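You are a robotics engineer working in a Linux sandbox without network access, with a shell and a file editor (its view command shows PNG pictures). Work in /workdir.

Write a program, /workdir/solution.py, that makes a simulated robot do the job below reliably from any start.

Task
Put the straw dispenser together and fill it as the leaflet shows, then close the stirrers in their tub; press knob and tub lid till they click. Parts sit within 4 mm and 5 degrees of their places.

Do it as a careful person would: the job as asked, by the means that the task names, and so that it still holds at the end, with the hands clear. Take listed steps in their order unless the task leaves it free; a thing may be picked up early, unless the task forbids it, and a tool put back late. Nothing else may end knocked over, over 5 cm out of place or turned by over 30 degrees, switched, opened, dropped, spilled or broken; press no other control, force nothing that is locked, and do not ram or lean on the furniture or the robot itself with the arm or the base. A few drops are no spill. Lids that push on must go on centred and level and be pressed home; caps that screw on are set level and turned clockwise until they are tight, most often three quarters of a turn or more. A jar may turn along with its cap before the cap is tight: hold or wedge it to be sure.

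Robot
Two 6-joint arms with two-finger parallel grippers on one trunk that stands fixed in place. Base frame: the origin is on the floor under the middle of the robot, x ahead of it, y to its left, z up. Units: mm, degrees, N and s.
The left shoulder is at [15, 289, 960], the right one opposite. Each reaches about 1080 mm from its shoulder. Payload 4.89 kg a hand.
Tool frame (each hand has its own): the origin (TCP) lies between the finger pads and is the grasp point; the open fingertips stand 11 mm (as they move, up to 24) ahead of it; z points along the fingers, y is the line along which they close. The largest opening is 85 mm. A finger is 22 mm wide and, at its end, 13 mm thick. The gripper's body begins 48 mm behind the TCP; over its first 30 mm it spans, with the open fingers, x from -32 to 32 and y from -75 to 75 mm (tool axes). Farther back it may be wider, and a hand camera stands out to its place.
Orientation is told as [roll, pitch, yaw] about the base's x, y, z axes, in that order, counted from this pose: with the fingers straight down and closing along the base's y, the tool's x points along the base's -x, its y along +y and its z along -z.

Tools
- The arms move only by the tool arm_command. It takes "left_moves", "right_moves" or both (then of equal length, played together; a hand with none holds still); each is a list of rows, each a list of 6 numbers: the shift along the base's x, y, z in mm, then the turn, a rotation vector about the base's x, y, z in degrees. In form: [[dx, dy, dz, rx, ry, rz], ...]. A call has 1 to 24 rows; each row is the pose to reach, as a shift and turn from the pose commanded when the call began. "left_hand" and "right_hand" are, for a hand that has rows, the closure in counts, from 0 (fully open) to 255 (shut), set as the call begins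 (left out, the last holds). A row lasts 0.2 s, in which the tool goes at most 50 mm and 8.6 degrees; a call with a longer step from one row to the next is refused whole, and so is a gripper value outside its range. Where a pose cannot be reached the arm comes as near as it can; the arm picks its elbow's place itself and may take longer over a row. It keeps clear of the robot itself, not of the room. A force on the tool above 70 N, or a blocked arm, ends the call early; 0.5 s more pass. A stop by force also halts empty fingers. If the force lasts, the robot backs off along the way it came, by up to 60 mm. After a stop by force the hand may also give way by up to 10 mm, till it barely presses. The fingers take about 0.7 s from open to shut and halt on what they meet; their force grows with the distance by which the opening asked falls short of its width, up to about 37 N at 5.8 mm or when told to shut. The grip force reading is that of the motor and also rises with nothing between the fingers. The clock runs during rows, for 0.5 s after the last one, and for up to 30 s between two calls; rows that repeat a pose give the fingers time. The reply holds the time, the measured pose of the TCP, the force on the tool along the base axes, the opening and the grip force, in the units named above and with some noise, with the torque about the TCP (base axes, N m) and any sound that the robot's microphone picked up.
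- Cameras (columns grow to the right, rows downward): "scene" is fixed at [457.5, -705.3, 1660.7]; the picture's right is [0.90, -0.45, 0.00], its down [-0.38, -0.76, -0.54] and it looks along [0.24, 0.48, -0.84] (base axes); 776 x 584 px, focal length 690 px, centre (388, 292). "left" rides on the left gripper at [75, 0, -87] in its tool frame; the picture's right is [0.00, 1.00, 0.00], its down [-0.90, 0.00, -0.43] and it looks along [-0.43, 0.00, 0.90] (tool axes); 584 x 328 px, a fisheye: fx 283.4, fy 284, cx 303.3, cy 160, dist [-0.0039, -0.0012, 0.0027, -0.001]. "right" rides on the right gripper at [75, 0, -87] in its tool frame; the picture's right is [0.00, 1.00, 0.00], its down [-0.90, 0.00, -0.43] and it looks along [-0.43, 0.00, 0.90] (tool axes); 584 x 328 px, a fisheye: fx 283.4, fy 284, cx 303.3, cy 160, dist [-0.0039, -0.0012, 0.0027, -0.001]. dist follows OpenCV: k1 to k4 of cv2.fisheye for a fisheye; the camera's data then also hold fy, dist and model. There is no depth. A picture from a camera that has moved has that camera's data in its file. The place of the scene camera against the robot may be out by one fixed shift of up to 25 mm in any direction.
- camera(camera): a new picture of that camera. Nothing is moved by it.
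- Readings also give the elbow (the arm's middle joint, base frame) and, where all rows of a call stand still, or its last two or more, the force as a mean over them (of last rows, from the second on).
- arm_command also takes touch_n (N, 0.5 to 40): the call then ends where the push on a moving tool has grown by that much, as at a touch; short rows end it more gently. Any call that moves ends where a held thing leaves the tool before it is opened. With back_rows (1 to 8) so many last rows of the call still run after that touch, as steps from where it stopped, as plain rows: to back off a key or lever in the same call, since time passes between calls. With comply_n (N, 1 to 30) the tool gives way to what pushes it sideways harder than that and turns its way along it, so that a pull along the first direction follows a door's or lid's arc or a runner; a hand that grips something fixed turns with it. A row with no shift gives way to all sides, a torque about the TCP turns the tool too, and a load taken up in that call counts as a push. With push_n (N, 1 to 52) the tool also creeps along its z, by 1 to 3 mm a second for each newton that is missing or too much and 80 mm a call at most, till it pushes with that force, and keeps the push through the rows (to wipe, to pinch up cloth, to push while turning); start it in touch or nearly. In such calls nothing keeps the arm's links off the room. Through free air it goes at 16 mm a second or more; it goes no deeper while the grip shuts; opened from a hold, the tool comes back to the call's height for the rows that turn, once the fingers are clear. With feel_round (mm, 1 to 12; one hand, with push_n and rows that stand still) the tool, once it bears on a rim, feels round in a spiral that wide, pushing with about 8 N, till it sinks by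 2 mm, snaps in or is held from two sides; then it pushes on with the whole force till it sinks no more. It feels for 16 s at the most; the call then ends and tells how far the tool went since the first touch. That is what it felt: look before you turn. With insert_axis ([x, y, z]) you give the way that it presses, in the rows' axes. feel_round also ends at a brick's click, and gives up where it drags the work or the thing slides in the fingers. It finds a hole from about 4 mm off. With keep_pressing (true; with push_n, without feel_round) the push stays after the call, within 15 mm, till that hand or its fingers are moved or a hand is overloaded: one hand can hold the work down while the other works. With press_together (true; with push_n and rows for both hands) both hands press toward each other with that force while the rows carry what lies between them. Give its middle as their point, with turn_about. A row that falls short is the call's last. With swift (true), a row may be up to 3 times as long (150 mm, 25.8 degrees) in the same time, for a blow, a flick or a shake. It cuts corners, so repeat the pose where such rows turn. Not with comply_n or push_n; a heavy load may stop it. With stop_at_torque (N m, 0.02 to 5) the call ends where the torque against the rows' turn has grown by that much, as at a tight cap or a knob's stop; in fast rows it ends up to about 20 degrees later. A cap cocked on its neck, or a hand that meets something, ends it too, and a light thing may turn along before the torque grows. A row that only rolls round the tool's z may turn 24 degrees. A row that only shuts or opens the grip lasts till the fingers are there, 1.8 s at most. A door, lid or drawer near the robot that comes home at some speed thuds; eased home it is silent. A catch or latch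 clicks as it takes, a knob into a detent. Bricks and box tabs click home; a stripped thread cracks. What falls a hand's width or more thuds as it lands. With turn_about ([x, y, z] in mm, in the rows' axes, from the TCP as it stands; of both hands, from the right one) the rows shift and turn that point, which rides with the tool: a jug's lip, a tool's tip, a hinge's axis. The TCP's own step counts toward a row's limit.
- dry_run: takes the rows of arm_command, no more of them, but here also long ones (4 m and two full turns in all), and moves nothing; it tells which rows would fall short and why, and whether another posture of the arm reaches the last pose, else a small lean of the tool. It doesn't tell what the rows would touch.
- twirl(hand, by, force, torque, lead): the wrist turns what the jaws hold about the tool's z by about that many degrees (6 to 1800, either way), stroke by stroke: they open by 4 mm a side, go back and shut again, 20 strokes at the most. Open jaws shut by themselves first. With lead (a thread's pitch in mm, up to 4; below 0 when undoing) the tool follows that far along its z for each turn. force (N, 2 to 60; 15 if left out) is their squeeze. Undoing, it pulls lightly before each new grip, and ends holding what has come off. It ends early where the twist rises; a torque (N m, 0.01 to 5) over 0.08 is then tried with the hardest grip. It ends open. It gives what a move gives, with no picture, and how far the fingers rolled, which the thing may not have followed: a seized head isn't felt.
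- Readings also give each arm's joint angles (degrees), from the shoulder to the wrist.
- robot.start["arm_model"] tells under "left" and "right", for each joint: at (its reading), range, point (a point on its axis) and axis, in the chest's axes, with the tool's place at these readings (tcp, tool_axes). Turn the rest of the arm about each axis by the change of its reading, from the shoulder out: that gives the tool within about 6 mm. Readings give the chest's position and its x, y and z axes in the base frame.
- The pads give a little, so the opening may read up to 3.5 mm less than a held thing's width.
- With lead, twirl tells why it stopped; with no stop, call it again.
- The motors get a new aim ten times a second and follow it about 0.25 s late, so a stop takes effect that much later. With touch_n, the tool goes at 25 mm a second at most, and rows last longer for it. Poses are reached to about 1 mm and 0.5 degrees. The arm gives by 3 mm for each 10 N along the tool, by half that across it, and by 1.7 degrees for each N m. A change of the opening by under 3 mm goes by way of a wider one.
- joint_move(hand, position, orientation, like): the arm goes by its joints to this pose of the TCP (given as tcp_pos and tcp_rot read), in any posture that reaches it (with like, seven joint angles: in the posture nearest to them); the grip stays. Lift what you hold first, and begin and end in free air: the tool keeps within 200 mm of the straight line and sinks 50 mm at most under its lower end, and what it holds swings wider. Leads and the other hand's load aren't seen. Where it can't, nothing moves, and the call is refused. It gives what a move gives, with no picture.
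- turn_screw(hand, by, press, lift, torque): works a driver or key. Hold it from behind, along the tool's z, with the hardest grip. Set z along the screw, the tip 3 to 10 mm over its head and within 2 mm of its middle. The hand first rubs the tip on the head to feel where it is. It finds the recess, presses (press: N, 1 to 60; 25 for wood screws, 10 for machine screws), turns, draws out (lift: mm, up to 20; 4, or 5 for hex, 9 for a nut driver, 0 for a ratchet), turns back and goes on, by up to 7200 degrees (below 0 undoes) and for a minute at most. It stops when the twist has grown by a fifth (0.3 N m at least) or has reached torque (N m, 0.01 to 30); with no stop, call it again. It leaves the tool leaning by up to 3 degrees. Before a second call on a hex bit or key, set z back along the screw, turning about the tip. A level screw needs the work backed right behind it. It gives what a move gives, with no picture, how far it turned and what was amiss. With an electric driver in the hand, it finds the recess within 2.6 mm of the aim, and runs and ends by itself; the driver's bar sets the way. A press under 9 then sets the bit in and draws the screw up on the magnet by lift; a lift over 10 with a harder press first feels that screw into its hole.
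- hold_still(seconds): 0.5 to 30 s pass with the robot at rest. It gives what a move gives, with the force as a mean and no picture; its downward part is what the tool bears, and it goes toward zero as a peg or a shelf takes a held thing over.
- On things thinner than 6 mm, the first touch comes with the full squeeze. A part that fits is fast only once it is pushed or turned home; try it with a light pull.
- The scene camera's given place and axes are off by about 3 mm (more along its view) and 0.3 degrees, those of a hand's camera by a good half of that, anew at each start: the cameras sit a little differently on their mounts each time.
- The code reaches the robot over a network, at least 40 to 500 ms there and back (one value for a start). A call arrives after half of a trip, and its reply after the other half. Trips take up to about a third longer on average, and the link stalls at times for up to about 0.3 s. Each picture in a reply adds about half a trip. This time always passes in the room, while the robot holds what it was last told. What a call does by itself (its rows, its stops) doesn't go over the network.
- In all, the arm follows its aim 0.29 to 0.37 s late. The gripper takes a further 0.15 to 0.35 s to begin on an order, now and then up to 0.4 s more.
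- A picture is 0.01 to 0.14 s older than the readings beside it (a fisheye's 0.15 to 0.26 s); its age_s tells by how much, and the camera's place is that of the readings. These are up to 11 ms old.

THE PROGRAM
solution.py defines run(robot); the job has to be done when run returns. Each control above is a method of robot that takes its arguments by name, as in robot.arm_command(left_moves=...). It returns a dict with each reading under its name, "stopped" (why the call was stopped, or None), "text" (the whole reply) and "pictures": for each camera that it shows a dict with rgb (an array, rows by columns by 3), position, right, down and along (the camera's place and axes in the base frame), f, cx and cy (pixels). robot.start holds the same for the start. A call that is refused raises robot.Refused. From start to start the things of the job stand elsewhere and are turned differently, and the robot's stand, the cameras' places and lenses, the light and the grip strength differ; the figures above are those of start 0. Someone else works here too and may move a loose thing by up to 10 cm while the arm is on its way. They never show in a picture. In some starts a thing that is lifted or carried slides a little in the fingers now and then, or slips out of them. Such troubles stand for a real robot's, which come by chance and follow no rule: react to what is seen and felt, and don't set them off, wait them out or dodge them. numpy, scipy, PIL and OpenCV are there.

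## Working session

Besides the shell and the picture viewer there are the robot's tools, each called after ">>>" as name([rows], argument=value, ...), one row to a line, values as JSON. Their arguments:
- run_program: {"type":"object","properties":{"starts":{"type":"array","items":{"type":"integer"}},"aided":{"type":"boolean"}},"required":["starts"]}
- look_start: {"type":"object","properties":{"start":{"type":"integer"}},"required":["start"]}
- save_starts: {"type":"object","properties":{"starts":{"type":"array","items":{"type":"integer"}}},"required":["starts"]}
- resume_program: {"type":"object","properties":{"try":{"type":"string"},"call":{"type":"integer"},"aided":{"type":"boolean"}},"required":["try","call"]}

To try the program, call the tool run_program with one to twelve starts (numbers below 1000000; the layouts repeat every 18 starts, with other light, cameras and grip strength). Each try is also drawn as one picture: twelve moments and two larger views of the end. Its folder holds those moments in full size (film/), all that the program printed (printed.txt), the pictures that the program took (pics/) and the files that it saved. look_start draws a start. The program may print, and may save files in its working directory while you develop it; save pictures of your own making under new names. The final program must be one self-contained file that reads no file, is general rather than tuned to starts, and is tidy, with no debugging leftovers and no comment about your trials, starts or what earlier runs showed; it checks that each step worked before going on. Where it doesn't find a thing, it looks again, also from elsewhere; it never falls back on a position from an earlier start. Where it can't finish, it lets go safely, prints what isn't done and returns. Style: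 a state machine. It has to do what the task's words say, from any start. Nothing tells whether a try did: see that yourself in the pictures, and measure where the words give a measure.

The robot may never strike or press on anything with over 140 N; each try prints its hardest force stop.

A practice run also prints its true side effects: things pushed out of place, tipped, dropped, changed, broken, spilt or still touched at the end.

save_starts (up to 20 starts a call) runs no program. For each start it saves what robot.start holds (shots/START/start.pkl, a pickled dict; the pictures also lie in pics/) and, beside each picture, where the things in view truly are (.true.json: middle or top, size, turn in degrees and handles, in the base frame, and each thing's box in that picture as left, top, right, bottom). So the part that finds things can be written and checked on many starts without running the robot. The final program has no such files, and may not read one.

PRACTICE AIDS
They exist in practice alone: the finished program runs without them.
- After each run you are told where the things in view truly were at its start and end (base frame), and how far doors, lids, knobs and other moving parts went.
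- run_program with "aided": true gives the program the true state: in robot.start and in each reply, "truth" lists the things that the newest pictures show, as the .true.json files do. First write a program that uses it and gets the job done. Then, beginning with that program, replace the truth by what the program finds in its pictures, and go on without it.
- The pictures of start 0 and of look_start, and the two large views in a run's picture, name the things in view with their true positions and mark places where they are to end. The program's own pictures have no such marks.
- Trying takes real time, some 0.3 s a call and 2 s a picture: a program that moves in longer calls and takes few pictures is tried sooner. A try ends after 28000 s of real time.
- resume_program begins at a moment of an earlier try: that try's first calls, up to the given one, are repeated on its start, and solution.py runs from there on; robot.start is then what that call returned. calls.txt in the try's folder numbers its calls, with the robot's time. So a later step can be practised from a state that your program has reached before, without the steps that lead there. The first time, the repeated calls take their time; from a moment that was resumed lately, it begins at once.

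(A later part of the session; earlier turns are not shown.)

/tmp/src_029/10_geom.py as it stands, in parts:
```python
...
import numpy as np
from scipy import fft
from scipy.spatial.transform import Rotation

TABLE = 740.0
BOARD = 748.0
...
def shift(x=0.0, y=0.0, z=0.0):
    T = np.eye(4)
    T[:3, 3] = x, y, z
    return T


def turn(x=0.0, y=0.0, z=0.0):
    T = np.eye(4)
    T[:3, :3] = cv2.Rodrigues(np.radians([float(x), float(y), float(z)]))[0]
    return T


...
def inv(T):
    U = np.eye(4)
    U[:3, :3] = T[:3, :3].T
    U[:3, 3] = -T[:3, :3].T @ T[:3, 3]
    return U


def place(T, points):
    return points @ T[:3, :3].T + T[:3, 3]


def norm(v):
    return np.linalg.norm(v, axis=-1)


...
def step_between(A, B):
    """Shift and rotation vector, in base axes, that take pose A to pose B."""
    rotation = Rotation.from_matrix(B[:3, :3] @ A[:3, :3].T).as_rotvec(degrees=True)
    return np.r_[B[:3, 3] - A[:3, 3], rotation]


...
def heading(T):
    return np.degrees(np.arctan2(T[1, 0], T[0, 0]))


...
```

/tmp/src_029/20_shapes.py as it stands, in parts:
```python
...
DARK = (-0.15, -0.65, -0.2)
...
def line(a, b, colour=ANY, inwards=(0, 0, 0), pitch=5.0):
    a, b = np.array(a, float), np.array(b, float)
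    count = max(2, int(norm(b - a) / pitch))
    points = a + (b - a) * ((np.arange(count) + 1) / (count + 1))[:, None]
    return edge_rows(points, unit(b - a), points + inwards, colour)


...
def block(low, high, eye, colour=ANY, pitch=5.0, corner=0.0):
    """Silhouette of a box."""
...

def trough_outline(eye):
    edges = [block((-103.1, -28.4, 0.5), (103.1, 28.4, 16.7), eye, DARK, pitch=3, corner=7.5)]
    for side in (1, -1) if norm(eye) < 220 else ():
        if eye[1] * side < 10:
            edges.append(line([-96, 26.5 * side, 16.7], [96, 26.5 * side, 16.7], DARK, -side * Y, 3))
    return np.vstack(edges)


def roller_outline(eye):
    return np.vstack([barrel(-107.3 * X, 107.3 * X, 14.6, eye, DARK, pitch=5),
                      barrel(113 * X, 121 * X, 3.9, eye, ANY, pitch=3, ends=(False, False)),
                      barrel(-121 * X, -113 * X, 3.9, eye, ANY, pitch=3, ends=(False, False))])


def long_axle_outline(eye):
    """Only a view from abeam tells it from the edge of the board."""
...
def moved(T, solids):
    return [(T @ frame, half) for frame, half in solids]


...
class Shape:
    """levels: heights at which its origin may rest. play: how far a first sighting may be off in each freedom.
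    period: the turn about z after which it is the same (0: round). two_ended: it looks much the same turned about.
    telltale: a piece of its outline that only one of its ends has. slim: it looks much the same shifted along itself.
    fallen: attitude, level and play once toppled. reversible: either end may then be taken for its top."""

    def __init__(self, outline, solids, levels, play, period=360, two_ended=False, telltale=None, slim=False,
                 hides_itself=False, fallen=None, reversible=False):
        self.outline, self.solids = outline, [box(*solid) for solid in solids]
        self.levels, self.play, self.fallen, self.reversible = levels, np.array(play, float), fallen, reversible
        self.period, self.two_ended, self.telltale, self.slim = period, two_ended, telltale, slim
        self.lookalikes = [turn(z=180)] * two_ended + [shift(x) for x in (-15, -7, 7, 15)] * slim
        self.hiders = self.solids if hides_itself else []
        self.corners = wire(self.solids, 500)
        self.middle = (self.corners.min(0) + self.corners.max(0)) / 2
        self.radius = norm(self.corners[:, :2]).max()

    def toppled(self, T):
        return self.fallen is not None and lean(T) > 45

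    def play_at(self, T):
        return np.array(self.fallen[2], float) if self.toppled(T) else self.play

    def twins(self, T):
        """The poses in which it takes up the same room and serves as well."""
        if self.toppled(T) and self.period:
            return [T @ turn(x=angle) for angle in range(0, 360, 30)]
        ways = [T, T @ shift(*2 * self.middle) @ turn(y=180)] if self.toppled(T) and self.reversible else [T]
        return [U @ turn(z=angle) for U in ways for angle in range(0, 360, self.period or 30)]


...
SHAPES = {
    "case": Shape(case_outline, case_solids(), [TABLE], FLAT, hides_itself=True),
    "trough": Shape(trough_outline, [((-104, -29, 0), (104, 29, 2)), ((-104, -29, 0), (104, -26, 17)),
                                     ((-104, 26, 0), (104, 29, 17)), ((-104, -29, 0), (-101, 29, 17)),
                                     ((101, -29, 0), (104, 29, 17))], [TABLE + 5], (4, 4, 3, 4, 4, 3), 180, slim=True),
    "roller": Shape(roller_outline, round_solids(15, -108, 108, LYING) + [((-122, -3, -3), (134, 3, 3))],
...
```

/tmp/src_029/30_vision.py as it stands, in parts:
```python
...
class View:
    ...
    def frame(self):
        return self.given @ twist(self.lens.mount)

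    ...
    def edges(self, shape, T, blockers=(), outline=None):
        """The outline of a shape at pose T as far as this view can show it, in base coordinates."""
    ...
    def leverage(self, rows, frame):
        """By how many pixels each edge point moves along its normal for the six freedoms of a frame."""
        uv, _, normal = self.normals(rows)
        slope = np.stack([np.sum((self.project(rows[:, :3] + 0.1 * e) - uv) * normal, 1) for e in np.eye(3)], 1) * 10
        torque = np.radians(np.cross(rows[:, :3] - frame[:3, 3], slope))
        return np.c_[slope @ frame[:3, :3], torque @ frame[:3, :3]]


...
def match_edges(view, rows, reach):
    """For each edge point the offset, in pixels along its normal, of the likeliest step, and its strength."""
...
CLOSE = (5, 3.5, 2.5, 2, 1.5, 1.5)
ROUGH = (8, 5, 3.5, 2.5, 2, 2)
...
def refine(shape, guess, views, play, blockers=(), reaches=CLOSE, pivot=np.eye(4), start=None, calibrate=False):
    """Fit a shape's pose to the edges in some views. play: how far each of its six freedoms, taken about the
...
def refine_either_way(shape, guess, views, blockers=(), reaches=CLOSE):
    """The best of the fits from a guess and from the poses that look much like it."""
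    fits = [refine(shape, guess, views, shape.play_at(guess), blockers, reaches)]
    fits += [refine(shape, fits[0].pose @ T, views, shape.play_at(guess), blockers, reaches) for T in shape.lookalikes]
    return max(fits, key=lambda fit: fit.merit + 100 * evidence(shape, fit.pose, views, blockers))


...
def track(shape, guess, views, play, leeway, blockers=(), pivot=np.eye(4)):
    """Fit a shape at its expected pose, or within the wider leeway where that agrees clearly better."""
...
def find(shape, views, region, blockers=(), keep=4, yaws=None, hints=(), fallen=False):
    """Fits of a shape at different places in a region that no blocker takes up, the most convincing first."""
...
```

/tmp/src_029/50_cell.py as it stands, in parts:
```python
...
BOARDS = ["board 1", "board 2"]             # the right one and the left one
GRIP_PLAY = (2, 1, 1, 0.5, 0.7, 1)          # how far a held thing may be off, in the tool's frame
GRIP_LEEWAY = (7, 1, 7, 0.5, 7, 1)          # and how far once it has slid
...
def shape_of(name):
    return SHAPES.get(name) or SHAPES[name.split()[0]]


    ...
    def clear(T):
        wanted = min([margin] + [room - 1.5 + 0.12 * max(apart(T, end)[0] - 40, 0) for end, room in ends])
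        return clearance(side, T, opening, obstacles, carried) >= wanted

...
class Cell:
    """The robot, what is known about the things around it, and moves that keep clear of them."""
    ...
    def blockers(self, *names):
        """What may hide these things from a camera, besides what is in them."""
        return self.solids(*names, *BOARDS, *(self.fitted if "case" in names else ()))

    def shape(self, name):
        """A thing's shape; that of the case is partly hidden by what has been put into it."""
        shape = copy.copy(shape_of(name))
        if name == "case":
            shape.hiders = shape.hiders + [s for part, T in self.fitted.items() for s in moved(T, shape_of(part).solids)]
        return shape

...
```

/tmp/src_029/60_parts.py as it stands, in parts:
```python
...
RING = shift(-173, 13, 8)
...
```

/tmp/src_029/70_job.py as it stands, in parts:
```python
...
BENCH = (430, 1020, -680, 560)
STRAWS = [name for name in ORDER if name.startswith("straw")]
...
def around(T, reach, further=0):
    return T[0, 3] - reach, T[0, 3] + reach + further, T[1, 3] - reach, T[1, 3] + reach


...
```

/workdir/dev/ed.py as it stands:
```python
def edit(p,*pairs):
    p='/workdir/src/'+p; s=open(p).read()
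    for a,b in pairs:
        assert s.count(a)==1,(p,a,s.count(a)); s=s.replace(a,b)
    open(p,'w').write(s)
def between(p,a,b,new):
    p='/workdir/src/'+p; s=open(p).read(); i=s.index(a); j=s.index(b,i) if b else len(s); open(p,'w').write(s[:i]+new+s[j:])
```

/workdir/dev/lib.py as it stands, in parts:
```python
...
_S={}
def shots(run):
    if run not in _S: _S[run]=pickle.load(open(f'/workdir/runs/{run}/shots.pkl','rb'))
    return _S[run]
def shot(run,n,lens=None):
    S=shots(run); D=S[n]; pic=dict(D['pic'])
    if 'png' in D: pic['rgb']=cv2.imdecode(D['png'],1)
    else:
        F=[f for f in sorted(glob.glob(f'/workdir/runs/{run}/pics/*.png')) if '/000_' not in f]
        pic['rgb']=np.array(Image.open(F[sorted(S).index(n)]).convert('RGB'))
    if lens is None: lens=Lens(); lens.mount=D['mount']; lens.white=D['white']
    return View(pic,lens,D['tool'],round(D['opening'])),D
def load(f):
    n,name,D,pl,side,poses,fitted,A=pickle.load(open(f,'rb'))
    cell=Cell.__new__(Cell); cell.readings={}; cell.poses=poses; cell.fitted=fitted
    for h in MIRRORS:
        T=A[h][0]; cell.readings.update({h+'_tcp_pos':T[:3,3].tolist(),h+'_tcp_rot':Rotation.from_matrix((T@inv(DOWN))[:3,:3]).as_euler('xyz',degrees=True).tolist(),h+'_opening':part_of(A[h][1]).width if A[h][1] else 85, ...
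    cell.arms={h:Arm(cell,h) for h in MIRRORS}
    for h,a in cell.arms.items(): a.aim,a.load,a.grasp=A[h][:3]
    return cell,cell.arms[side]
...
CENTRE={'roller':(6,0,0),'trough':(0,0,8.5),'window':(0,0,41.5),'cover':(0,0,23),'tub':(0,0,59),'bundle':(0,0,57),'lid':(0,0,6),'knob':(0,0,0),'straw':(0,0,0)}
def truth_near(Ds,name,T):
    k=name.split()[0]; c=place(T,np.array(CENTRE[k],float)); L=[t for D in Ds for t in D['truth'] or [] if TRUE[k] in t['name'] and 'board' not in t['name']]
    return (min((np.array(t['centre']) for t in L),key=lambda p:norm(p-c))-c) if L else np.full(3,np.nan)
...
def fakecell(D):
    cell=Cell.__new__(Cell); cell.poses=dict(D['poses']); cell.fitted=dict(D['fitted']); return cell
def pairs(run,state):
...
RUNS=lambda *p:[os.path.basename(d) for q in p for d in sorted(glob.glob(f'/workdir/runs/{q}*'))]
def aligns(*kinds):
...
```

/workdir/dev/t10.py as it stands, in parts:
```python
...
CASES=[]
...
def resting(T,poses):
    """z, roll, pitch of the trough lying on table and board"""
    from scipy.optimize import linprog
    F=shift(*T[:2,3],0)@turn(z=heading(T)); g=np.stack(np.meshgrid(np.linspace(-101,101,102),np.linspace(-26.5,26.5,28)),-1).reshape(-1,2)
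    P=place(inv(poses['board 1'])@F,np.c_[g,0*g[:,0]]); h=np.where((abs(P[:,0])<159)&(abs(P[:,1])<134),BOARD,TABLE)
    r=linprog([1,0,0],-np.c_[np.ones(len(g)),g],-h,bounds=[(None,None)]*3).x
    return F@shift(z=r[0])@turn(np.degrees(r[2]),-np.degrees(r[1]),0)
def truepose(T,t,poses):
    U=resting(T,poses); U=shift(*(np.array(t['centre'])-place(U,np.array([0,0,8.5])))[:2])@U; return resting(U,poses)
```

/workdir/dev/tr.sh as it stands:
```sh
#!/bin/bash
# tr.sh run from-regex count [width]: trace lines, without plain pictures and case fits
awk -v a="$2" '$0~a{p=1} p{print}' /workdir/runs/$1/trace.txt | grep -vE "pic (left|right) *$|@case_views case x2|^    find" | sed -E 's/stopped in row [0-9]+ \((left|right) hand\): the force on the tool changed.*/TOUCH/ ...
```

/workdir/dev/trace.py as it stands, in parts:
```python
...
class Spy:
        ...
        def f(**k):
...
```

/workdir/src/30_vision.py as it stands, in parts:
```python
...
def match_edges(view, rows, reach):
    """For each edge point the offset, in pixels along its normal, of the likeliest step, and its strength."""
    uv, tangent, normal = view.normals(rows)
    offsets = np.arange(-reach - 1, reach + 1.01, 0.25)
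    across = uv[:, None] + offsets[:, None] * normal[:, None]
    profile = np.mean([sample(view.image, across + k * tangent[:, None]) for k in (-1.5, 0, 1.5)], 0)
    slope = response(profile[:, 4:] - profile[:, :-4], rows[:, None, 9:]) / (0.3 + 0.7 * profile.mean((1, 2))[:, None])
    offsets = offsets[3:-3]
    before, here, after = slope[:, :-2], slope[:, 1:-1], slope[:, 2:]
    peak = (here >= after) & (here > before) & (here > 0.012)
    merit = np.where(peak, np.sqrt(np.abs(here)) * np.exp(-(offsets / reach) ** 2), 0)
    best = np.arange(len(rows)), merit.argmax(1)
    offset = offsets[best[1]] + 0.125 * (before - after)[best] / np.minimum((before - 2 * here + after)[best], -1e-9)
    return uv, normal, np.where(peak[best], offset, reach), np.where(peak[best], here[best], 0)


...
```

```bash
cd /workdir; cat > dev/q.py <<'E'
exec(open('/workdir/dev/t10.py').read())
P=dict(ox=103.1,oy=28.4,ix=101.5,iy=26.5,fx=101.5,fy=26.5,bx=103.1,by=28.4); FZ=2.0
def pieces(eye):
    L=[]
    for a,n,c in((0,'x',Y),(1,'y',X)):
        run=(94 if a else 19)*c
        for s in(1,-1):
            out=s*np.eye(3)[a]; e=eye@out
            def ln(k,z,inw,col=DARK): L.append((k+n,out,line(P[k+n]*out+z*Z-run,P[k+n]*out+z*Z+run,col,inw,3 if a else 2)))
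            if e<P['o'+n]: ln('o',16.7,-out)
            else: ln('b',0.5,Z-out)
            if (P['i'+n]-e)>0.25*(eye[2]-17):
                ln('i',17,-out-Z); ln('f',FZ,Z+out)
    return L
def outline(eye): return np.vstack([r for _,_,r in pieces(eye)])
sh=Shape(outline,[((-104,-29,0),(104,29,17))],[745],(4,4,3,4,4,3),180)
for it in range(3):
    R=collections.defaultdict(list)
    for run,g,V,T,bl,t,poses in CASES:
        U=truepose(T,t,poses); U=refine(sh,U,V,(1,1,.3,.2,.1,.5),bl,(2.5,2,1.5,1.5)).pose
        for v in V:
            for k,out,rows in pieces(place(inv(U),v.frame[:3,3])):
                r=v.edges(sh,U,bl,lambda e:rows)
                if len(r)<5: continue
                uv,n,off,s=match_edges(v,r,2.5); lev=v.leverage(r,U)[:,:3]@out
                ok=s>0.03
                if ok.sum()>3: R[k].append((np.median(off[ok]/lev[ok]),np.median(s),ok.mean()))
    for k in sorted(R):
        a=np.array(R[k]); P[k]+=np.median(a[:,0])
        if it==2: print(k,round(P[k],2),'n',len(a),'q',np.percentile(a[:,0],[5,25,75,95]),'strength',np.percentile(a[:,1],[10,50,90]))
E
python3 dev/q.py
```

```text
bx 103.68 n 24 q [-0.95  0.04  0.35  0.76] strength [0.09 0.15 0.22]
by 27.92 n 82 q [-1.74 -1.09  0.36  0.94] strength [0.07 0.16 0.24]
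fx 101.27 n 177 q [-1.81 -0.73  1.14  3.43] strength [0.07 0.16 0.27]
fy 25.52 n 116 q [-1.55 -0.75  0.71  2.2 ] strength [0.06 0.17 0.21]
ix 102.71 n 171 q [-0.78 -0.17  0.24  0.68] strength [0.18 0.28 0.39]
iy 28.27 n 116 q [-0.32 -0.06  0.45  0.69] strength [0.14 0.29 0.38]
ox 102.92 n 195 q [-0.73 -0.23  0.23  0.72] strength [0.14 0.26 0.39]
oy 28.59 n 165 q [-0.58 -0.28  0.22  0.57] strength [0.1  0.25 0.35]
```

```bash
cd /workdir; cat > dev/q.py <<'E'
exec(open('/workdir/dev/t10.py').read())
def mk(near,floor,FZ=2.0,fx=101.3,fy=25.7):
    def outline(eye):
        L=[]
        for out,half,inner,run,p in((X,103,fx,19*Y,1.5),(-X,103,fx,19*Y,1.5),(Y,28.5,fy,94*X,3),(-Y,28.5,fy,94*X,3)):
            e=eye@out
            if e<half: L.append(line(half*out+16.7*Z-run,half*out+16.7*Z+run,DARK,-out,p))
            elif near: L.append(line(half*out+.5*Z-run,half*out+.5*Z+run,DARK,Z-out,p*near))
            if floor and (inner-e)*15/max(eye[2],1)>0.014*norm(eye) and (e>-half or (-half-e)*17/max(eye[2],1)<2*inner-8): L.append(line(inner*out+FZ*Z-run,inner*out+FZ*Z+run,DARK,Z+out,p*floor))
        return np.vstack(L)
    return outline
def test(name,outline,rest):
    sh=copy.copy(SHAPES['trough']); sh.outline=outline; E=[]
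    for run,g,V,T,bl,t,poses in CASES:
        U=truepose(T,t,poses); f=None
        if rest:
            play=np.array([4,4,.7,.4,.3,3])
            for r in (ROUGH,CLOSE): f=refine(sh,resting(f.pose if f else T,poses),V[:2],play,bl,r)
        else: play=sh.play; f=refine(sh,T,V[:2],play,bl,ROUGH)
        h=refine(sh,f.pose,V,play,bl)
        d=place(inv(U)@h.pose,np.array([[30,-27.5,12],[-30,27.5,12.]]))-[[30,-27.5,12],[-30,27.5,12.]]
        E.append((*np.abs(d).max(0),abs(step_between(np.eye(4),inv(U)@h.pose)[3]),f.share))
    E=np.array(E); print(name,'med',np.median(E,0),'p90',np.percentile(E,90,axis=0),'max',E.max(0)[:4],'minshare',np.sort(E[:,4])[:3])
test('old',trough_outline,0); test('old rest',trough_outline,1)
for near,floor in((1,1),(0,1),(2,1),(1,0)):
    for rest in(0,1): test(f'near{near} floor{floor} rest{rest}',mk(near,floor),rest)
E
python3 dev/q.py
```

```text
old med [0.77 1.4  2.61 2.68 0.87] p90 [2.2  3.26 5.11 7.35 0.95] max [3.03 3.8  6.94 8.43] minshare [0.42 0.59 0.6 ]
old rest med [0.71 0.93 0.97 0.4  0.74] p90 [2.09 2.46 2.51 0.97 0.95] max [2.26 3.46 3.63 1.45] minshare [0.48 0.51 0.56]
near1 floor1 rest0 med [1.21 0.91 1.85 2.1  0.87] p90 [2.39 2.02 3.94 4.43 0.94] max [4.1  3.34 6.95 6.07] minshare [0.66 0.67 0.73]
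near1 floor1 rest1 med [1.14 0.71 0.94 0.75 0.75] p90 [2.01 1.18 1.76 1.35 0.86] max [2.76 1.65 3.17 1.68] minshare [0.59 0.6  0.61]
near0 floor1 rest0 med [1.25 0.64 1.59 2.13 0.92] p90 [3.28 1.28 3.22 5.08 0.98] max [3.81 3.49 6.25 8.87] minshare [0.59 0.83 0.83]
near0 floor1 rest1 med [0.99 0.61 0.85 0.63 0.82] p90 [2.09 1.02 1.47 1.15 0.89] max [2.53 1.29 1.77 1.51] minshare [0.65 0.67 0.68]
near2 floor1 rest0 med [1.17 0.71 1.62 1.78 0.86] p90 [2.37 1.4  3.37 4.36 0.95] max [3.99 2.66 6.11 5.54] minshare [0.7  0.77 0.77]
near2 floor1 rest1 med [1.06 0.58 0.84 0.61 0.78] p90 [1.95 1.05 1.62 1.39 0.86] max [2.5  1.29 2.81 1.6 ] minshare [0.63 0.69 0.7 ]
near1 floor0 rest0 med [0.96 1.2  2.53 2.03 0.94] p90 [2.2  2.25 4.57 5.45 0.99] max [5.29 3.96 6.25 9.64] minshare [0.57 0.63 0.72]
near1 floor0 rest1 med [0.77 0.76 1.07 0.47 0.85] p90 [1.86 1.63 2.03 1.16 0.99] max [2.31 2.88 2.48 1.37] minshare [0.61 0.62 0.62]
```

```bash
cd /workdir; cat dev/t9.py; cat dev/mkalign.py; ls /tmp/al | wc -l
```

```text
exec(open('/workdir/dev/lib.py').read())
R=[]
for a,V in aligns(*sys.argv[2:]):
    sh=SHAPES[a['name']]; g=a['grasp']; G=a['tool']@inv(g); bl=a['bl']; F={}
    F['near']=refine(sh,G,V,GRIP_PLAY,bl,pivot=g)
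    F['mid']=refine(sh,G,V,GRIP_LEEWAY,bl,ROUGH,pivot=g)
    far=F['far']=refine(sh,G,V,GRIP_LEEWAY,bl,pivot=g,start=scatter(sh,G,V,GRIP_LEEWAY,bl,g))
    if a['name'] in('trough','window','straw','roller','cover'):
        for x in(-8,-4,4,8): F[x]=refine(sh,G,V,GRIP_LEEWAY,bl,pivot=g,start=far.pose@shift(x))
    R.append((a['name'],a['run'],a['n'],{k:((place(f.pose,np.array(CENTRE[a['name']],float))-a['c'])@a['case'][:3,:3],f.share,f.merit,step_between(np.eye(4),inv(G@g)@f.pose@g)) for k,f in F.items()}))
pickle.dump(R,open(sys.argv[1],'wb'))
exec(open('/workdir/dev/lib.py').read())
os.makedirs('/tmp/al',exist_ok=True)
for run in RUNS(*sys.argv[1:]):
    out=[]
    for n,cell,V,D,E in pairs(run,'align'):
        name=D['name']; G=D['tool']@inv(D['grasp']); k=name.split()[0]
        c=place(G,np.array(CENTRE[k],float))+truth_near([D,E],name,G)
        out.append(dict(run=run[:3]+'/'+run.split('start')[1],n=n,name=k,tool=D['tool'],grasp=D['grasp'],c=c,case=cell.poses['case'],bl=cell.blockers(),views=[(d['pic'],d['png'],d['mount'],d['white'],v.tool,v.given,round(d['opening']),v.others) for v,d in zip(V,(D,E))]))
    pickle.dump(out,open(f'/tmp/al/{run}.pkl','wb')); _S.clear()
30
```

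```bash
cd /workdir; cat > dev/q.py <<'E'
exec(open('/workdir/dev/lib.py').read())
def mk(near,floor,FZ=2.0,fx=101.3,fy=25.7):
    def outline(eye):
        L=[]
        for out,half,inner,run,p in((X,103,fx,19*Y,1.5),(-X,103,fx,19*Y,1.5),(Y,28.5,fy,94*X,3),(-Y,28.5,fy,94*X,3)):
            e=eye@out
            if e<half: L.append(line(half*out+16.7*Z-run,half*out+16.7*Z+run,DARK,-out,p))
            elif near: L.append(line(half*out+.5*Z-run,half*out+.5*Z+run,DARK,Z-out,p*near))
            if floor and (inner-e)*15/max(eye[2],1)>0.014*norm(eye) and (e>-half or (-half-e)*17/max(eye[2],1)<2*inner-8): L.append(line(inner*out+FZ*Z-run,inner*out+FZ*Z+run,DARK,Z+out,p*floor))
        return np.vstack(L)
    return outline
A=list(aligns('trough')); print(len(A))
for name,o in(('old',trough_outline),('n1f1',mk(1,1)),('n2f1',mk(2,1)),('n0f1',mk(0,1)),('n1f0',mk(1,0))):
    sh=copy.copy(SHAPES['trough']); sh.outline=o; E=[]
    for a,V in A:
        g=a['grasp']; f=track(sh,a['tool']@inv(g),V,GRIP_PLAY,GRIP_LEEWAY,a['bl'],g)
        E.append((*(place(f.pose,np.array(CENTRE['trough'],float))-a['c'])@a['case'][:3,:3],f.share))
    E=np.array(E); print(name,'mean',np.nanmean(E,0),'sd',np.nanstd(E,0),'max',np.nanmax(np.abs(E),0)[:3],np.sort(E[:,3])[:3])
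E
python3 dev/q.py
```

```text
39
old mean [ 0.26 -0.39  0.11  0.85] sd [1.03 0.65 0.82 0.08] max [4.81 1.87 2.08] [0.7  0.7  0.71]
n1f1 mean [ 0.28 -0.53  0.34  0.75] sd [1.39 0.63 0.97 0.07] max [4.85 2.09 2.27] [0.61 0.63 0.65]
n2f1 mean [-0.01 -0.65  0.26  0.74] sd [1.64 0.7  1.17 0.07] max [8.15 2.05 3.68] [0.6  0.61 0.64]
n0f1 mean [ 1.36 -0.54  0.48  0.72] sd [4.21 0.6  1.65 0.07] max [12.7   2.13  5.5 ] [0.57 0.58 0.61]
n1f0 mean [ 0.44 -0.51  0.07  0.86] sd [1.17 0.98 1.23 0.09] max [4.19 3.34 5.24] [0.53 0.68 0.73]
```

```bash
cd /workdir; cat > /tmp/e.py <<'E'
exec(open('/workdir/dev/ed.py').read())
edit('10_geom.py',("from scipy import fft\n","from scipy import fft, optimize\n"))
between('20_shapes.py','def trough_outline','def roller_outline','''def trough_outline(eye):
    """From above, its inner walls show better than its foot, which blends with its shadow."""
    edges = [block((-103.1, -28.4, 0.5), (103.1, 28.4, 16.7), eye, DARK, pitch=3, corner=7.5)]
    if norm(eye) < 170:
        edges += [line([-96, 26.5 * side, 16.7], [96, 26.5 * side, 16.7], DARK, -side * Y, 3)
                  for side in (1, -1) if eye[1] * side < 10]
    elif eye[2] > norm(eye[:2]):
        edges = [edges[0][edges[0][:, 2] > 16]]
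        for out, half, run, pitch in ((X, 101.3, 19 * Y, 2), (Y, 25.7, 94 * X, 3)):
            edges += [line(side * half * out + 2 * Z - run, side * half * out + 2 * Z + run, DARK, Z + side * out, pitch)
                      for side in (1, -1) if (half - side * eye @ out) / eye[2] > norm(eye) / 1000]
    return np.vstack(edges)


''')
edit('20_shapes.py',
('''    fallen: attitude, level and play once toppled. reversible: either end may then be taken for its top."""
''','''    fallen: attitude, level and play once toppled. reversible: either end may then be taken for its top.
    sole: half sizes of a flat underside, whose height and slant follow from the planks that it lies on."""
'''),
("hides_itself=False, fallen=None, reversible=False):","hides_itself=False, fallen=None, reversible=False, sole=None):"),
('''[shift(x) for x in (-15, -7, 7, 15)] * slim
''','''[shift(x) for x in (-15, -7, 0, 7, 15)] * slim
        self.sole, self.planks = sole, []
'''),
('''    def twins(self, T):''','''    def laid(self, T):
        """The pose in which it comes to lie at this spot."""
        if self.sole is None:
            return T
        flat = shift(*T[:2, 3]) @ turn(z=heading(T))
        grid = np.mgrid[-1:1:81j, -1:1:21j, 1:2].reshape(3, -1).T * [*self.sole, 1]
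        ground = np.full(len(grid), TABLE)
        for frame, half in self.planks:
            ground[np.all(np.abs(place(inv(frame) @ flat, grid)[:, :2]) < half[:2] - 1, 1)] = BOARD
        along, across, height = optimize.linprog(Z, -grid, -ground, bounds=(None, None)).x
        return flat @ shift(z=height) @ turn(np.degrees(across), -np.degrees(along))

    def twins(self, T):'''),
("[TABLE + 5], (4, 4, 3, 4, 4, 3), 180, slim=True),","[TABLE + 5], (4, 4, 0.7, 0.4, 0.3, 3), 180,\n                    slim=True, sole=(101, 26.5)),"))
edit('30_vision.py',('''    fits = [refine(shape, guess, views, shape.play_at(guess), blockers, reaches)]
    fits += [refine(shape, fits[0].pose @ T, views, shape.play_at(guess), blockers, reaches) for T in shape.lookalikes]
''','''    play = shape.play_at(guess)
    fits = [refine(shape, shape.laid(guess), views, play, blockers, reaches)]
    fits += [refine(shape, shape.laid(fits[0].pose @ T), views, play, blockers, reaches) for T in shape.lookalikes]
'''))
edit('50_cell.py',('''        """A thing's shape; that of the case is partly hidden by what has been put into it."""
        shape = copy.copy(shape_of(name))
''','''        """A thing's shape, with what it may lie on; that of the case is partly hidden by what has been put into it."""
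        shape = copy.copy(shape_of(name))
        shape.planks = [moved(T, SHAPES[under].solids)[0] for under, T in self.poses.items() if under in BOARDS + ["case"]]
'''))
E
python3 /tmp/e.py; cat > dev/q.py <<'E'
exec(open('/workdir/dev/t10.py').read())
import time
for play in ((4,4,.7,.4,.3,3),(4,4,.4,.2,.2,3)):
    E=[]; t0=time.time()
    for run,g,V,T,bl,t,poses in CASES:
        cell=Cell.__new__(Cell); cell.poses=poses; cell.fitted={}; sh=cell.shape('trough'); sh.play=np.array(play)
        U=truepose(T,t,poses); f=refine_either_way(sh,T,V[:2],bl,ROUGH)
        h=refine(sh,f.pose,V,sh.play,bl); p=refine(sh,f.pose,V[2:],sh.play/4,bl,ROUGH).share if V[2:] else 1
        d=place(inv(U)@h.pose,np.array([[30,-27.5,12],[-30,27.5,12.]]))-[[30,-27.5,12],[-30,27.5,12.]]
        E.append((*np.abs(d).max(0),abs(step_between(np.eye(4),inv(U)@h.pose)[3]),f.share,p))
    E=np.array(E); print(play,'med',np.median(E,0),'p90',np.percentile(E,90,axis=0),'max',E.max(0)[:4],'minshare',np.sort(E[:,4])[:3],np.sort(E[:,5])[:5],(time.time()-t0)/len(E))
E=[]; sh=SHAPES['trough']
for a,V in aligns('trough'):
    g=a['grasp']; f=track(sh,a['tool']@inv(g),V,GRIP_PLAY,GRIP_LEEWAY,a['bl'],g)
    E.append((*(place(f.pose,np.array(CENTRE['trough'],float))-a['c'])@a['case'][:3,:3],f.share,*[norm(place(inv(f.pose),v.frame[:3,3])) for v in V]))
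E=np.array(E); print('mean',np.nanmean(E,0),'sd',np.nanstd(E,0),'max',np.nanmax(np.abs(E),0),np.sort(E[:,3])[:3])
E
python3 dev/q.py
```

```text
(4, 4, 0.7, 0.4, 0.3, 3) med [1.   0.58 0.92 0.73 0.92 0.88] p90 [2.08 1.07 1.91 1.53 0.97 0.96] max [2.88 1.62 4.06 2.03] minshare [0.72 0.72 0.79] [0.02 0.21 0.51 0.52 0.54] 0.7722842125665574
(4, 4, 0.4, 0.2, 0.2, 3) med [0.88 0.56 0.59 0.2  0.91 0.85] p90 [2.09 1.15 1.05 0.48 0.97 0.96] max [2.44 1.4  1.43 1.21] minshare [0.71 0.71 0.76] [0.02 0.14 0.51 0.53 0.61] 0.7316630227225167
mean [  0.35  -0.41   0.08   0.86 160.92 289.27] sd [ 1.19  0.7   0.88  0.08 10.23 30.16] max [  4.81   2.24   2.08   0.99 188.82 347.93] [0.7  0.7  0.71]
```

```bash
cd /workdir; cat > /tmp/e.py <<'E'
exec(open('/workdir/dev/ed.py').read())
edit('20_shapes.py',("if norm(eye) < 170:","if norm(eye) < 190:"),("(4, 4, 0.7, 0.4, 0.3, 3), 180,","(4, 4, 0.4, 0.2, 0.2, 3), 180,"))
E
python3 /tmp/e.py; cat > dev/q.py <<'E'
exec(open('/workdir/dev/lib.py').read())
import time
for run in RUNS('026','029'):
    S=shots(run); ns=sorted(S); g=[]
    for n in ns:
        if S[n]['state']!='survey': break
        g.append(n)
    nxt=S[ns[len(g)]]; V=[]
    for n in g:
        v,D=shot(run,n); v.lens.white=nxt['white'] if D['white'] is None else D['white']; V.append(v)
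    cell=fakecell(nxt); t0=time.time(); T=cell.poses.pop('trough'); sh=cell.shape('trough')
    F=find(sh,V,around(cell.poses['board 1'],230,60),cell.blockers('trough'),4)
    G=find(sh,V,BENCH,cell.blockers('trough',*STRAWS,'roller'),4)
    print(run,truth_near([S[n] for n in g],'trough',F[0].pose),[round(f.share,2) for f in F[:2]],[round(f.share,2) for f in G[:3]],round(time.time()-t0,1)); _S.clear()
E
python3 dev/q.py
```

```text
026_start53 [ 1.86 -2.61 -0.19] [np.float64(0.99), np.float64(0.37)] [np.float64(0.99), np.float64(0.73), np.float64(0.6)] 17.1
026_start54 [-0.61  0.16 -0.67] [np.float64(0.94), np.float64(0.38)] [np.float64(0.93), np.float64(0.5), np.float64(0.42)] 18.1
026_start55 [-0.08  2.74  1.22] [np.float64(0.95), np.float64(0.25)] [np.float64(0.95), np.float64(0.59), np.float64(0.24)] 18.4
026_start56 [-1.63 -2.81 -0.72] [np.float64(0.94), np.float64(0.58)] [np.float64(0.95), np.float64(0.54), np.float64(0.55)] 17.7
026_start57 [-1.54 -0.56 -0.01] [np.float64(1.0), np.float64(0.51)] [np.float64(1.0), np.float64(0.55), np.float64(0.46)] 19.5
026_start58 [ 0.28 -0.86 -0.56] [np.float64(0.99), np.float64(0.69)] [np.float64(0.99), np.float64(0.71), np.float64(0.6)] 16.7
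026_start59 [-2.93 -0.25  1.07] [np.float64(0.93), np.float64(0.51)] [np.float64(0.93), np.float64(0.62), np.float64(0.51)] 18.3
026_start60 [0.73 0.04 0.06] [np.float64(0.9), np.float64(0.18)] [np.float64(0.9), np.float64(0.54), np.float64(0.18)] 18.0
026_start63 [ 1.38 -0.16 -1.08] [np.float64(0.95), np.float64(0.49)] [np.float64(0.95), np.float64(0.6), np.float64(0.53)] 18.3
026_start68 [ 1.59  0.73 -0.46] [np.float64(0.9), np.float64(0.48)] [np.float64(0.9), np.float64(0.6), np.float64(0.45)] 17.8
029_start61 [-1.02 -0.35  1.14] [np.float64(0.89), np.float64(0.58)] [np.float64(0.89), np.float64(0.59), np.float64(0.61)] 16.9
029_start62 [-0.07 -0.37  1.28] [np.float64(0.99), np.float64(0.67)] [np.float64(0.99), np.float64(0.71), np.float64(0.53)] 18.3
029_start64 [ 0.72 -3.31 -1.79] [np.float64(0.98), np.float64(0.2)] [np.float64(0.98), np.float64(0.62), np.float64(0.2)] 17.1
029_start65 [-0.66  1.53  1.75] [np.float64(0.61), np.float64(0.48)] [np.float64(0.61), np.float64(0.61), np.float64(0.5)] 12.9
029_start66 [-2.33  2.12  1.  ] [np.float64(0.92), np.float64(0.52)] [np.float64(0.92), np.float64(0.71), np.float64(0.52)] 13.2
029_start67 [-1.38  1.35 -0.39] [np.float64(0.89), np.float64(0.59)] [np.float64(0.89), np.float64(0.71), np.float64(0.61)] 11.6
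029_start69 [-2.15  1.18  2.67] [np.float64(0.89), np.float64(0.67)] [np.float64(0.89), np.float64(0.68), np.float64(0.59)] 13.8
029_start70 [-0.72 -0.63 -1.02] [np.float64(0.97), np.float64(0.18)] [np.float64(0.98), np.float64(0.58), np.float64(0.18)] 12.3
029_start73 [-0.77  1.21 -0.34] [np.float64(0.98), np.float64(0.31)] [np.float64(0.98), np.float64(0.57), np.float64(0.16)] 15.2
029_start74 [-3.26 -1.46 -1.16] [np.float64(0.99), np.float64(0.6)] [np.float64(0.98), np.float64(0.67)] 15.5
029_start76 [-0.31  2.18  1.14] [np.float64(0.92), np.float64(0.75)] [np.float64(0.92), np.float64(0.72), np.float64(0.62)] 12.1
029_start77 [0.79 1.1  0.34] [np.float64(0.94), np.float64(0.56)] [np.float64(0.94), np.float64(0.57), np.float64(0.59)] 13.6
```

```bash
cd /workdir; cat > dev/q.py <<'E'
exec(open('/workdir/dev/lib.py').read())
R=[]
for run in RUNS('025','026','029'):
    for n,cell,V,D,E in pairs(run,'align'):
        if D['name']!='lid': continue
        C=cell.poses['case']; T=C@RING; held=D['tool']@inv(D['grasp'])
        bl=cell.blockers('tub','bundle')+moved(held,SHAPES['lid'].solids)
        f=refine(SHAPES['tub'],T,V,(1.5,1.5,0,0,0,0),bl)
        t=truth_near([D,E],'tub',T)@C[:3,:3]; m=(inv(T)@f.pose)[:3,3]
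        g=D['grasp']; l=track(SHAPES['lid'],held,V,GRIP_PLAY,GRIP_LEEWAY,cell.blockers(),g); le=truth_near([D,E],'lid',l.pose)@C[:3,:3]
        print(run,n,'true',t[:2],'meas',m[:2],round(f.share,2),'lid err',le[:2]); R.append((*t[:2],*m[:2],*le[:2]))
    _S.clear()
R=np.array(R); print('before',np.nanstd(R[:,:2]-R[:,4:],0),np.nanmax(norm(R[:,:2]-R[:,4:])),'after',np.nanmean(R[:,:2]-R[:,2:4]-R[:,4:],0),np.nanstd(R[:,:2]-R[:,2:4]-R[:,4:],0),np.nanmax(norm(R[:,:2]-R[:,2:4]-R[:,4:])))
E
python3 dev/q.py
```

```text
025_start38 347 true [-0.19 -1.08] meas [-0.42 -0.25] 0.69 lid err [ 0.66 -1.22]
025_start39 341 true [-1.85 -0.05] meas [-0.5   0.36] 0.64 lid err [-1.12  0.19]
025_start47 311 true [-2.28 -0.07] meas [-0.98  0.6 ] 0.63 lid err [ 0.04 -0.63]
025_start48 334 true [-1.58 -0.89] meas [0.09 0.38] 0.62 lid err [ 0.29 -0.7 ]
026_start53 326 true [-0.99  0.53] meas [ 0.08 -0.23] 0.58 lid err [-0.12  0.84]
026_start54 378 true [-0.21 -1.7 ] meas [-0.31 -1.58] 0.66 lid err [0.42 0.5 ]
026_start55 345 true [ 0.43 -1.02] meas [-0.33 -0.42] 0.69 lid err [ 0.16 -0.02]
026_start56 397 true [-1.48  0.12] meas [-0.45 -0.28] 0.7 lid err [-0.8   0.15]
026_start57 325 true [-0.19 -1.56] meas [-1.12 -0.67] 0.75 lid err [ 1.32 -0.83]
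026_start58 419 true [ 0.57 -0.65] meas [-0.95 -0.79] 0.52 lid err [0.54 0.52]
026_start60 348 true [ 0.01 -0.78] meas [-0.3 -0.9] 0.69 lid err [-0.55 -0.29]
026_start63 311 true [-1.36  0.99] meas [-0.1   0.14] 0.69 lid err [ 1.51 -0.43]
026_start68 334 true [ 0.44 -0.49] meas [ 0.   -0.66] 0.75 lid err [1.13 0.12]
029_start61 311 true [-2.28 -2.02] meas [ 0.3  -0.56] 0.57 lid err [ 0.07 -0.75]
029_start61 317 true [-1.41 -1.49] meas [-0.1  -0.16] 0.44 lid err [ 0.77 -0.77]
029_start61 323 true [ 0.42 -0.54] meas [ 0.66 -0.51] 0.51 lid err [-0.15 -0.26]
029_start61 328 true [-1.79 -0.58] meas [-0.83  0.52] 0.5 lid err [-0.5  -0.24]
029_start61 333 true [-0.98 -2.52] meas [ 0.34 -1.19] 0.53 lid err [-1.08 -0.95]
029_start61 341 true [-6.65  6.01] meas [-0.42 -0.15] 0.29 lid err [ 1.1  -0.67]
029_start61 349 true [-8.92  3.53] meas [ 0.23 -0.63] 0.29 lid err [-3.12 -1.83]
029_start61 351 true [-8.92  3.51] meas [ 0.27 -0.45] 0.3 lid err [-2.98 -1.7 ]
029_start61 353 true [-8.94  3.5 ] meas [ 0.27 -0.53] 0.29 lid err [-2.81 -1.77]
029_start62 424 true [-1.99  0.26] meas [-0.7   0.04] 0.7 lid err [-0.72 -0.36]
029_start64 304 true [-0.53 -1.2 ] meas [0.1  0.06] 0.61 lid err [ 0.31 -0.54]
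029_start65 312 true [-1.67 -0.21] meas [-0.74 -0.49] 0.66 lid err [-0.71 -0.16]
029_start66 374 true [-0.48 -0.14] meas [-0.52  0.33] 0.7 lid err [-0.41 -0.79]
029_start67 314 true [ 0.45 -1.9 ] meas [-0.21  0.54] 0.69 lid err [ 0.92 -0.32]
029_start69 353 true [-0.79  0.8 ] meas [0.08 0.74] 0.62 lid err [0.81 1.12]
029_start70 330 true [ 0.62 -1.27] meas [0.42 0.11] 0.68 lid err [ 1.47 -1.11]
029_start73 345 true [-1.06  0.59] meas [-0.68  0.21] 0.64 lid err [0.62 0.6 ]
029_start73 352 true [-2.16 -0.46] meas [-1.24  0.18] 0.66 lid err [2.75 0.21]
029_start73 359 true [-2.1  -0.44] meas [-0.98  0.67] 0.69 lid err [0.81 0.28]
029_start74 391 true [-0.96  0.51] meas [-0.19  0.3 ] 0.63 lid err [ 0.94 -0.73]
029_start76 324 true [-1.28 -1.73] meas [-0.92 -0.34] 0.43 lid err [-1.02 -0.42]
029_start77 412 true [-0.98  0.12] meas [0.15 0.71] 0.59 lid err [ 0.06 -0.13]
before [2.   2.06] 10.231278669665686 after [-1.48  0.45] [2.08 2.13] 10.019333727212786
```

```bash
cd /workdir; dev/tr.sh 029_start73 '== align lid' 34 170 | grep -v "^ track\|^ refine"; echo; dev/tr.sh 029_start61 '== insert lid' 8 190; grep -h -A3 '== insert lid' runs/02[69]*/trace.txt | grep -E "r[0-9]+T|l[0-9]+T" | sed -E 's/stopped in row.*changed/TOUCH/' | cut -c1-150 | head -40
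```

```text
== align lid n344 t829
 345 pic left T-inhand [1. 0.5 6.9] yaw -88 tilt 1
 346 t834 r15 [-28.2 -228.2 285.4|0.1 -45.9 120.5] F[-0.2 -0.3 -0.1] M[ 1 -2 -6] o84.8 g0.1
 347 pic right T-inhand [1.3 0.5 6.8] yaw -88 tilt 1
 348 t837 l3 [-172.8 15.4 138.0|0.1 0.1 -0.1] F[ 0.1 1. -0.2] M[ 2 -2 -3] o58.9 g24.7
 349 t838 l3 [-173.2 13.2 139.3|0.1 0.1 -0.1] F[ 0.1 0.1 -0.2] M[4 1 3] o58.9 g24.3
 slid [-1.2 0.5 0.5|0.6 0.9 0.0] obs [-28.2 -227.4 285.4|0.1 -45.8 120.8]
== insert lid n349 t838
 350 t841 l9T [-172.5 13.7 113.9|0.4 0 -0.1] F[-0.2 -1.2 14.7] M[-3 -2 -2] o58.9 g24.9
!! TROUBLE it did not click
== recover lid n350 t841
 351 t843 l6 [-172.3 11.5 138.5|0.1 0.1 -0.1] F[ 0.6 -0.6 -0.3] M[ 6 0 -1] o58.9 g24.6
== carry lid n351 t843
 352 pic left T-inhand [ 2.3 0.2 13.5] yaw -87 tilt 8
 354 t847 l3 [-171.6 12.9 138.1|-0.1 0.2 -0.1] F[ 0.8 -0.3 0.4] M[-1 4 -4] o58.9 g24.7
 355 t848 l3 [-171.8 13.7 138.9|-0.1 0.2 -0.1] F[ 0.4 -0.1 -0.4] M[ 5 -1 2] o58.9 g24.6
 356 t850 l3 [-171.8 12.6 139.0|0 -0.2 0.4] F[ 0.6 0.4 -0.5] M[3 1 4] o58.9 g24.7
 slid [0.9 0.2 -6.8|0.2 -5.5 0] obs [-27.9 -227.2 285.4|0.1 -45.8 120.9]
== insert lid n356 t850
 357 t852 l9T [-171.3 13.3 115.5|0.4 -0.4 -0.1] F[ 0.1 -0.2 15.8] M[-5 -5 -1] o58.9 g24.7
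!! TROUBLE it did not click
== recover lid n357 t852
 358 t855 l6 [-172.3 12.0 139.3|0 -0.2 -0.1] F[-0.5 -0.1 -0.6] M[-2 -2 0] o58.2 g24.7
== carry lid n358 t855
 359 pic left T-inhand [ 2.2 0.7 12.7] yaw -85 tilt 11

== insert lid n314 t758
 315 t760 l9T [-170.9 12.8 120.3|0 -0.4 0.1] F[-1.8 0.3 26.3] M[-7 12 -2] o58.3 g32.9
!! TROUBLE it did not click
== recover lid n315 t760
 316 t762 l6 [-172.7 13.2 138.7|0.2 0 0.1] F[ 0.2 -0.6 -1. ] M[ 1 -5 1] o58.3 g32.9 heard: snap
== carry lid n316 t762
 317 pic left MOVED slim stirrer tub [ 1. 0. 21.] MOVED stirrer bundle [ 1. 1. 21.] T-inhand [ 0.1 -0.8 6.3] yaw -26 tilt 3
 318 pic right T-inhand [ 0.1 -0.8 6.3] yaw -26 tilt 3
  330 t850 l9T [-172.9 13.7 116.7|0.2 -0.4 -0.1] F[ 0.  -1.8 17.5] M[-15 -13  -3] o58.2 g35.2 heard: snap
  383 t942 r9T [-174.3 12.6 117.8|-0.1 0.4 -0.1] F[ 1.6 -0.9 18.6] M[-11 -11   5] o59.0 g41.8 heard: snap
  351 t893 l9T [-172.2 13.0 117.1|0.2 0.1 -0.3] F[-1.4 -3.1 17.3] M[-20  -2   1] o58.8 g35.2 heard: snap
  402 t1089 l9T [-173.0 14.2 117.8|0.6 -0.1 -0.1] F[-1.2 -1.  22.3] M[-2 -4  1] o58.5 g39.8 heard: snap
  329 t738 l9T [-173.1 13.5 117.0|0.0 0.3 0.1] F[-2.6 -2.2 18.8] M[-23  18  -2] o58.9 g43.1 heard: snap
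  423 t1077 l9T [-173.8 13.0 115.1|0.3 0.3 0.1] F[ 0.8 -1.6 14. ] M[-8 -3 -3] o58.5 g24.9 heard: snap
  354 t869 l9T [-173.0 13.3 117.5|0.1 0.0 -0.0] F[-1.4 -2.1 17.8] M[-21  12  -1] o58.7 g38.3 heard: snap
  315 t724 l9T [-173.0 13.8 114.3|0.5 -0.1 0.0] F[-1.3 -0.2 14. ] M[-7  5  0] o59.0 g24.6 heard: snap
  339 t878 l9T [-171.9 13.8 116.6|0.2 0.1 -0.0] F[-2.2 -3.8 19.8] M[-11   5  -5] o58.4 g40.4 heard: snap
  315 t760 l9T [-170.9 12.8 120.3|-0.0 -0.4 0.1] F[-1.8  0.3 26.3] M[-7 12 -2] o58.3 g32.9
  321 t772 l9T [-171.9 13.5 117.4|0.2 0.2 0.1] F[-6.4  0.5 20. ] M[13 42 -1] o58.3 g33.3
  326 t780 l9T [-171.8 14.1 117.3|0.2 -0.2 0.1] F[-3.5  0.1 19. ] M[ 8 19  0] o58.3 g32.8
  331 t788 l9T [-172.3 12.8 117.3|0.3 -0.4 0.2] F[-3.3 -0.5 18.4] M[13 24 -2] o58.3 g32.7
  336 t796 l9T [-172.7 12.9 117.3|0.0 -0.2 0.2] F[-2.6  0.2 19.4] M[ 9 11 -2] o58.3 g32.7
  347 t824 l9T [-172.7 14.1 110.6|0.7 0.2 -0.0] F[-1.8 -0.3 20. ] M[34 37 -2] o59.2 g30.4 stops so far: 1, the hardest at 74 N
  430 t984 l9T [-172.6 13.2 115.7|0.1 -0.3 -0.1] F[-2.9 -1.5 19.9] M[-21   6  -1] o57.8 g26.8 heard: snap
  308 t714 l9T [-172.5 14.2 115.9|0.1 -0.2 -0.1] F[-0.  -1.4 17.7] M[-18   6   4] o58.0 g27.9 heard: snap
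  317 t696 l9T [-173.5 11.6 116.4|-0.4 -0.3 -0.2] F[-0.3  3.1 20.4] M[ 8 -9  3] o58.9 g32.5 heard: snap
  378 t891 l9T [-172.6 13.8 117.2|0.4 -0.2 0.2] F[-0.2 -1.  18.3] M[-7 -6  1] o58.8 g35.7 heard: snap
  318 t672 l9T [-172.7 12.9 114.2|0.4 -0.2 0.0] F[-1.4 -0.2 14.5] M[-5  4 -1] o59.0 g25.9 heard: snap
  357 t880 l9T [-173.0 13.1 116.0|0.3 -0.4 -0.0] F[-1.7 -2.9 16.9] M[-17  -3   2] o58.3 g39.2 heard: snap
  336 t743 l9T [-172.8 14.4 117.3|0.6 -0.4 -0.1] F[-1.7 -3.1 21.6] M[-11  -6  -3] o57.8 g31.5 heard: snap
  350 t841 l9T [-172.5 13.7 113.9|0.4 -0.0 -0.1] F[-0.2 -1.2 14.7] M[-3 -2 -2] o58.9 g24.9
  357 t852 l9T [-171.3 13.3 115.5|0.4 -0.4 -0.1] F[ 0.1 -0.2 15.8] M[-5 -5 -1] o58.9 g24.7
  363 t863 l9T [-173.6 13.5 112.2|0.3 -0.2 -0.2] F[ 0.6 -1.6  8.6] M[-10  -9  -1] o57.9 g24.9 heard: snap
  395 t905 l9T [-173.6 14.3 115.8|0.3 -0.2 -0.3] F[-0.2 -1.3 16. ] M[2 3 1] o58.8 g30.9 heard: snap
  330 t718 l9T [-173.2 13.3 114.5|0.3 0.2 0.2] F[-0.4 -1.  13.3] M[ 5 -2 -5] o57.9 g25.6 heard: snap
  416 t1037 r9T [-174.1 13.8 116.6|0.2 0.6 -0.1] F[ 0.5  1.4 16.7] M[ 5 -3  0] o59.2 g37.3 heard: snap
```

```bash
cd /workdir; cat > dev/q.py <<'E'
exec(open('/workdir/dev/lib.py').read())
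R=collections.defaultdict(list)
for run in RUNS('025','026','029'):
    f=min(glob.glob(f'/workdir/runs/{run}/state_*'),key=lambda f:int(f.split('_')[-1][:-4])); P=pickle.load(open(f,'rb'))[5]
    b1,b2=P['board 1'][:3,3],P['board 2'][:3,3]; R['b1'].append(b1); R['b2'].append(b2)
    for n,T in P.items():
        if 'board' not in n and n!='leaflet': R[n.split()[0]].append(T[:3,3]-(b2 if n in('cover','tub','bundle','lid','window') else b1))
for k,v in R.items(): print(k,np.min(v,0)[:2].round(),np.max(v,0)[:2].round())
E
python3 dev/q.py; python3 -c "
import json;print([(t['name'],t.get('centre') or t.get('top'),t.get('size')) for t in json.load(open('/workdir/shots/7/pics/000_scene.true.json'))['things'] ])" 2>&1 | tail -1 | cut -c1-1500; ls shots/7 shots/7/pics
```

```text
b1 [ 607. -488.] [ 836. -295.]
b2 [606. 131.] [832. 345.]
case [-63. 259.] [ 72. 381.]
straw [-86.  -7.] [10.  6.]
roller [46.  2.] [53.  9.]
knob [-132.  -10.] [-129.   10.]
trough [122. -64.] [222.  63.]
cover [103. -17.] [201.  73.]
tub [-155.  -72.] [-33. 129.]
bundle [-97. -12.] [-90.   0.]
lid [-173. -143.] [-52.  75.]
window [13. -1.] [21.  2.]
[('dispenser case', [723.0, -173.0, 802.0], [330.0, 126.0, 125.0]), ('jumbo straw', [740.0, -489.0, 767.0], [10.0, 10.0, 197.0]), ('jumbo straw', [709.0, -490.0, 767.0], [10.0, 10.0, 197.0]), ('jumbo straw', [678.0, -492.0, 767.0], [10.0, 10.0, 197.0]), ('jumbo straw', [647.0, -493.0, 767.0], [10.0, 10.0, 197.0]), ('straw trough', [922.0, -541.0, 755.0], [208.0, 58.0, 17.0]), ('grooved roller', [782.0, -487.0, 766.0], [29.0, 30.0, 256.0]), ('dispenser window', [740.0, 155.0, 790.0], [222.0, 6.0, 83.0]), ('dispenser cover', [830.0, 155.0, 771.0], [243.0, 92.0, 46.0]), ('slim stirrer tub', [574.0, 284.0, 807.0], [52.0, 52.0, 118.0]), ('stirrer bundle', [630.0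, 155.0, 805.0], [24.0, 24.0, 114.0]), ('roller knob', [600.0, -495.0, 765.0], [30.0, 30.0, 24.0]), ('slim tub lid', [559.0, 133.0, 753.0], [59.0, 59.0, 12.0]), ('straw parts board', [731.0, -489.0, 753.0], [270.0, 320.0, 26.0]), ('tub parts board', [725.0, 155.0, 755.0], [270.0, 320.0, 30.0])]
shots/7:
pics
start.pkl

shots/7/pics:
000_left.json
000_left.png
000_left.true.json
000_right.json
000_right.png
000_right.true.json
000_scene.json
000_scene.png
000_scene.true.json
```

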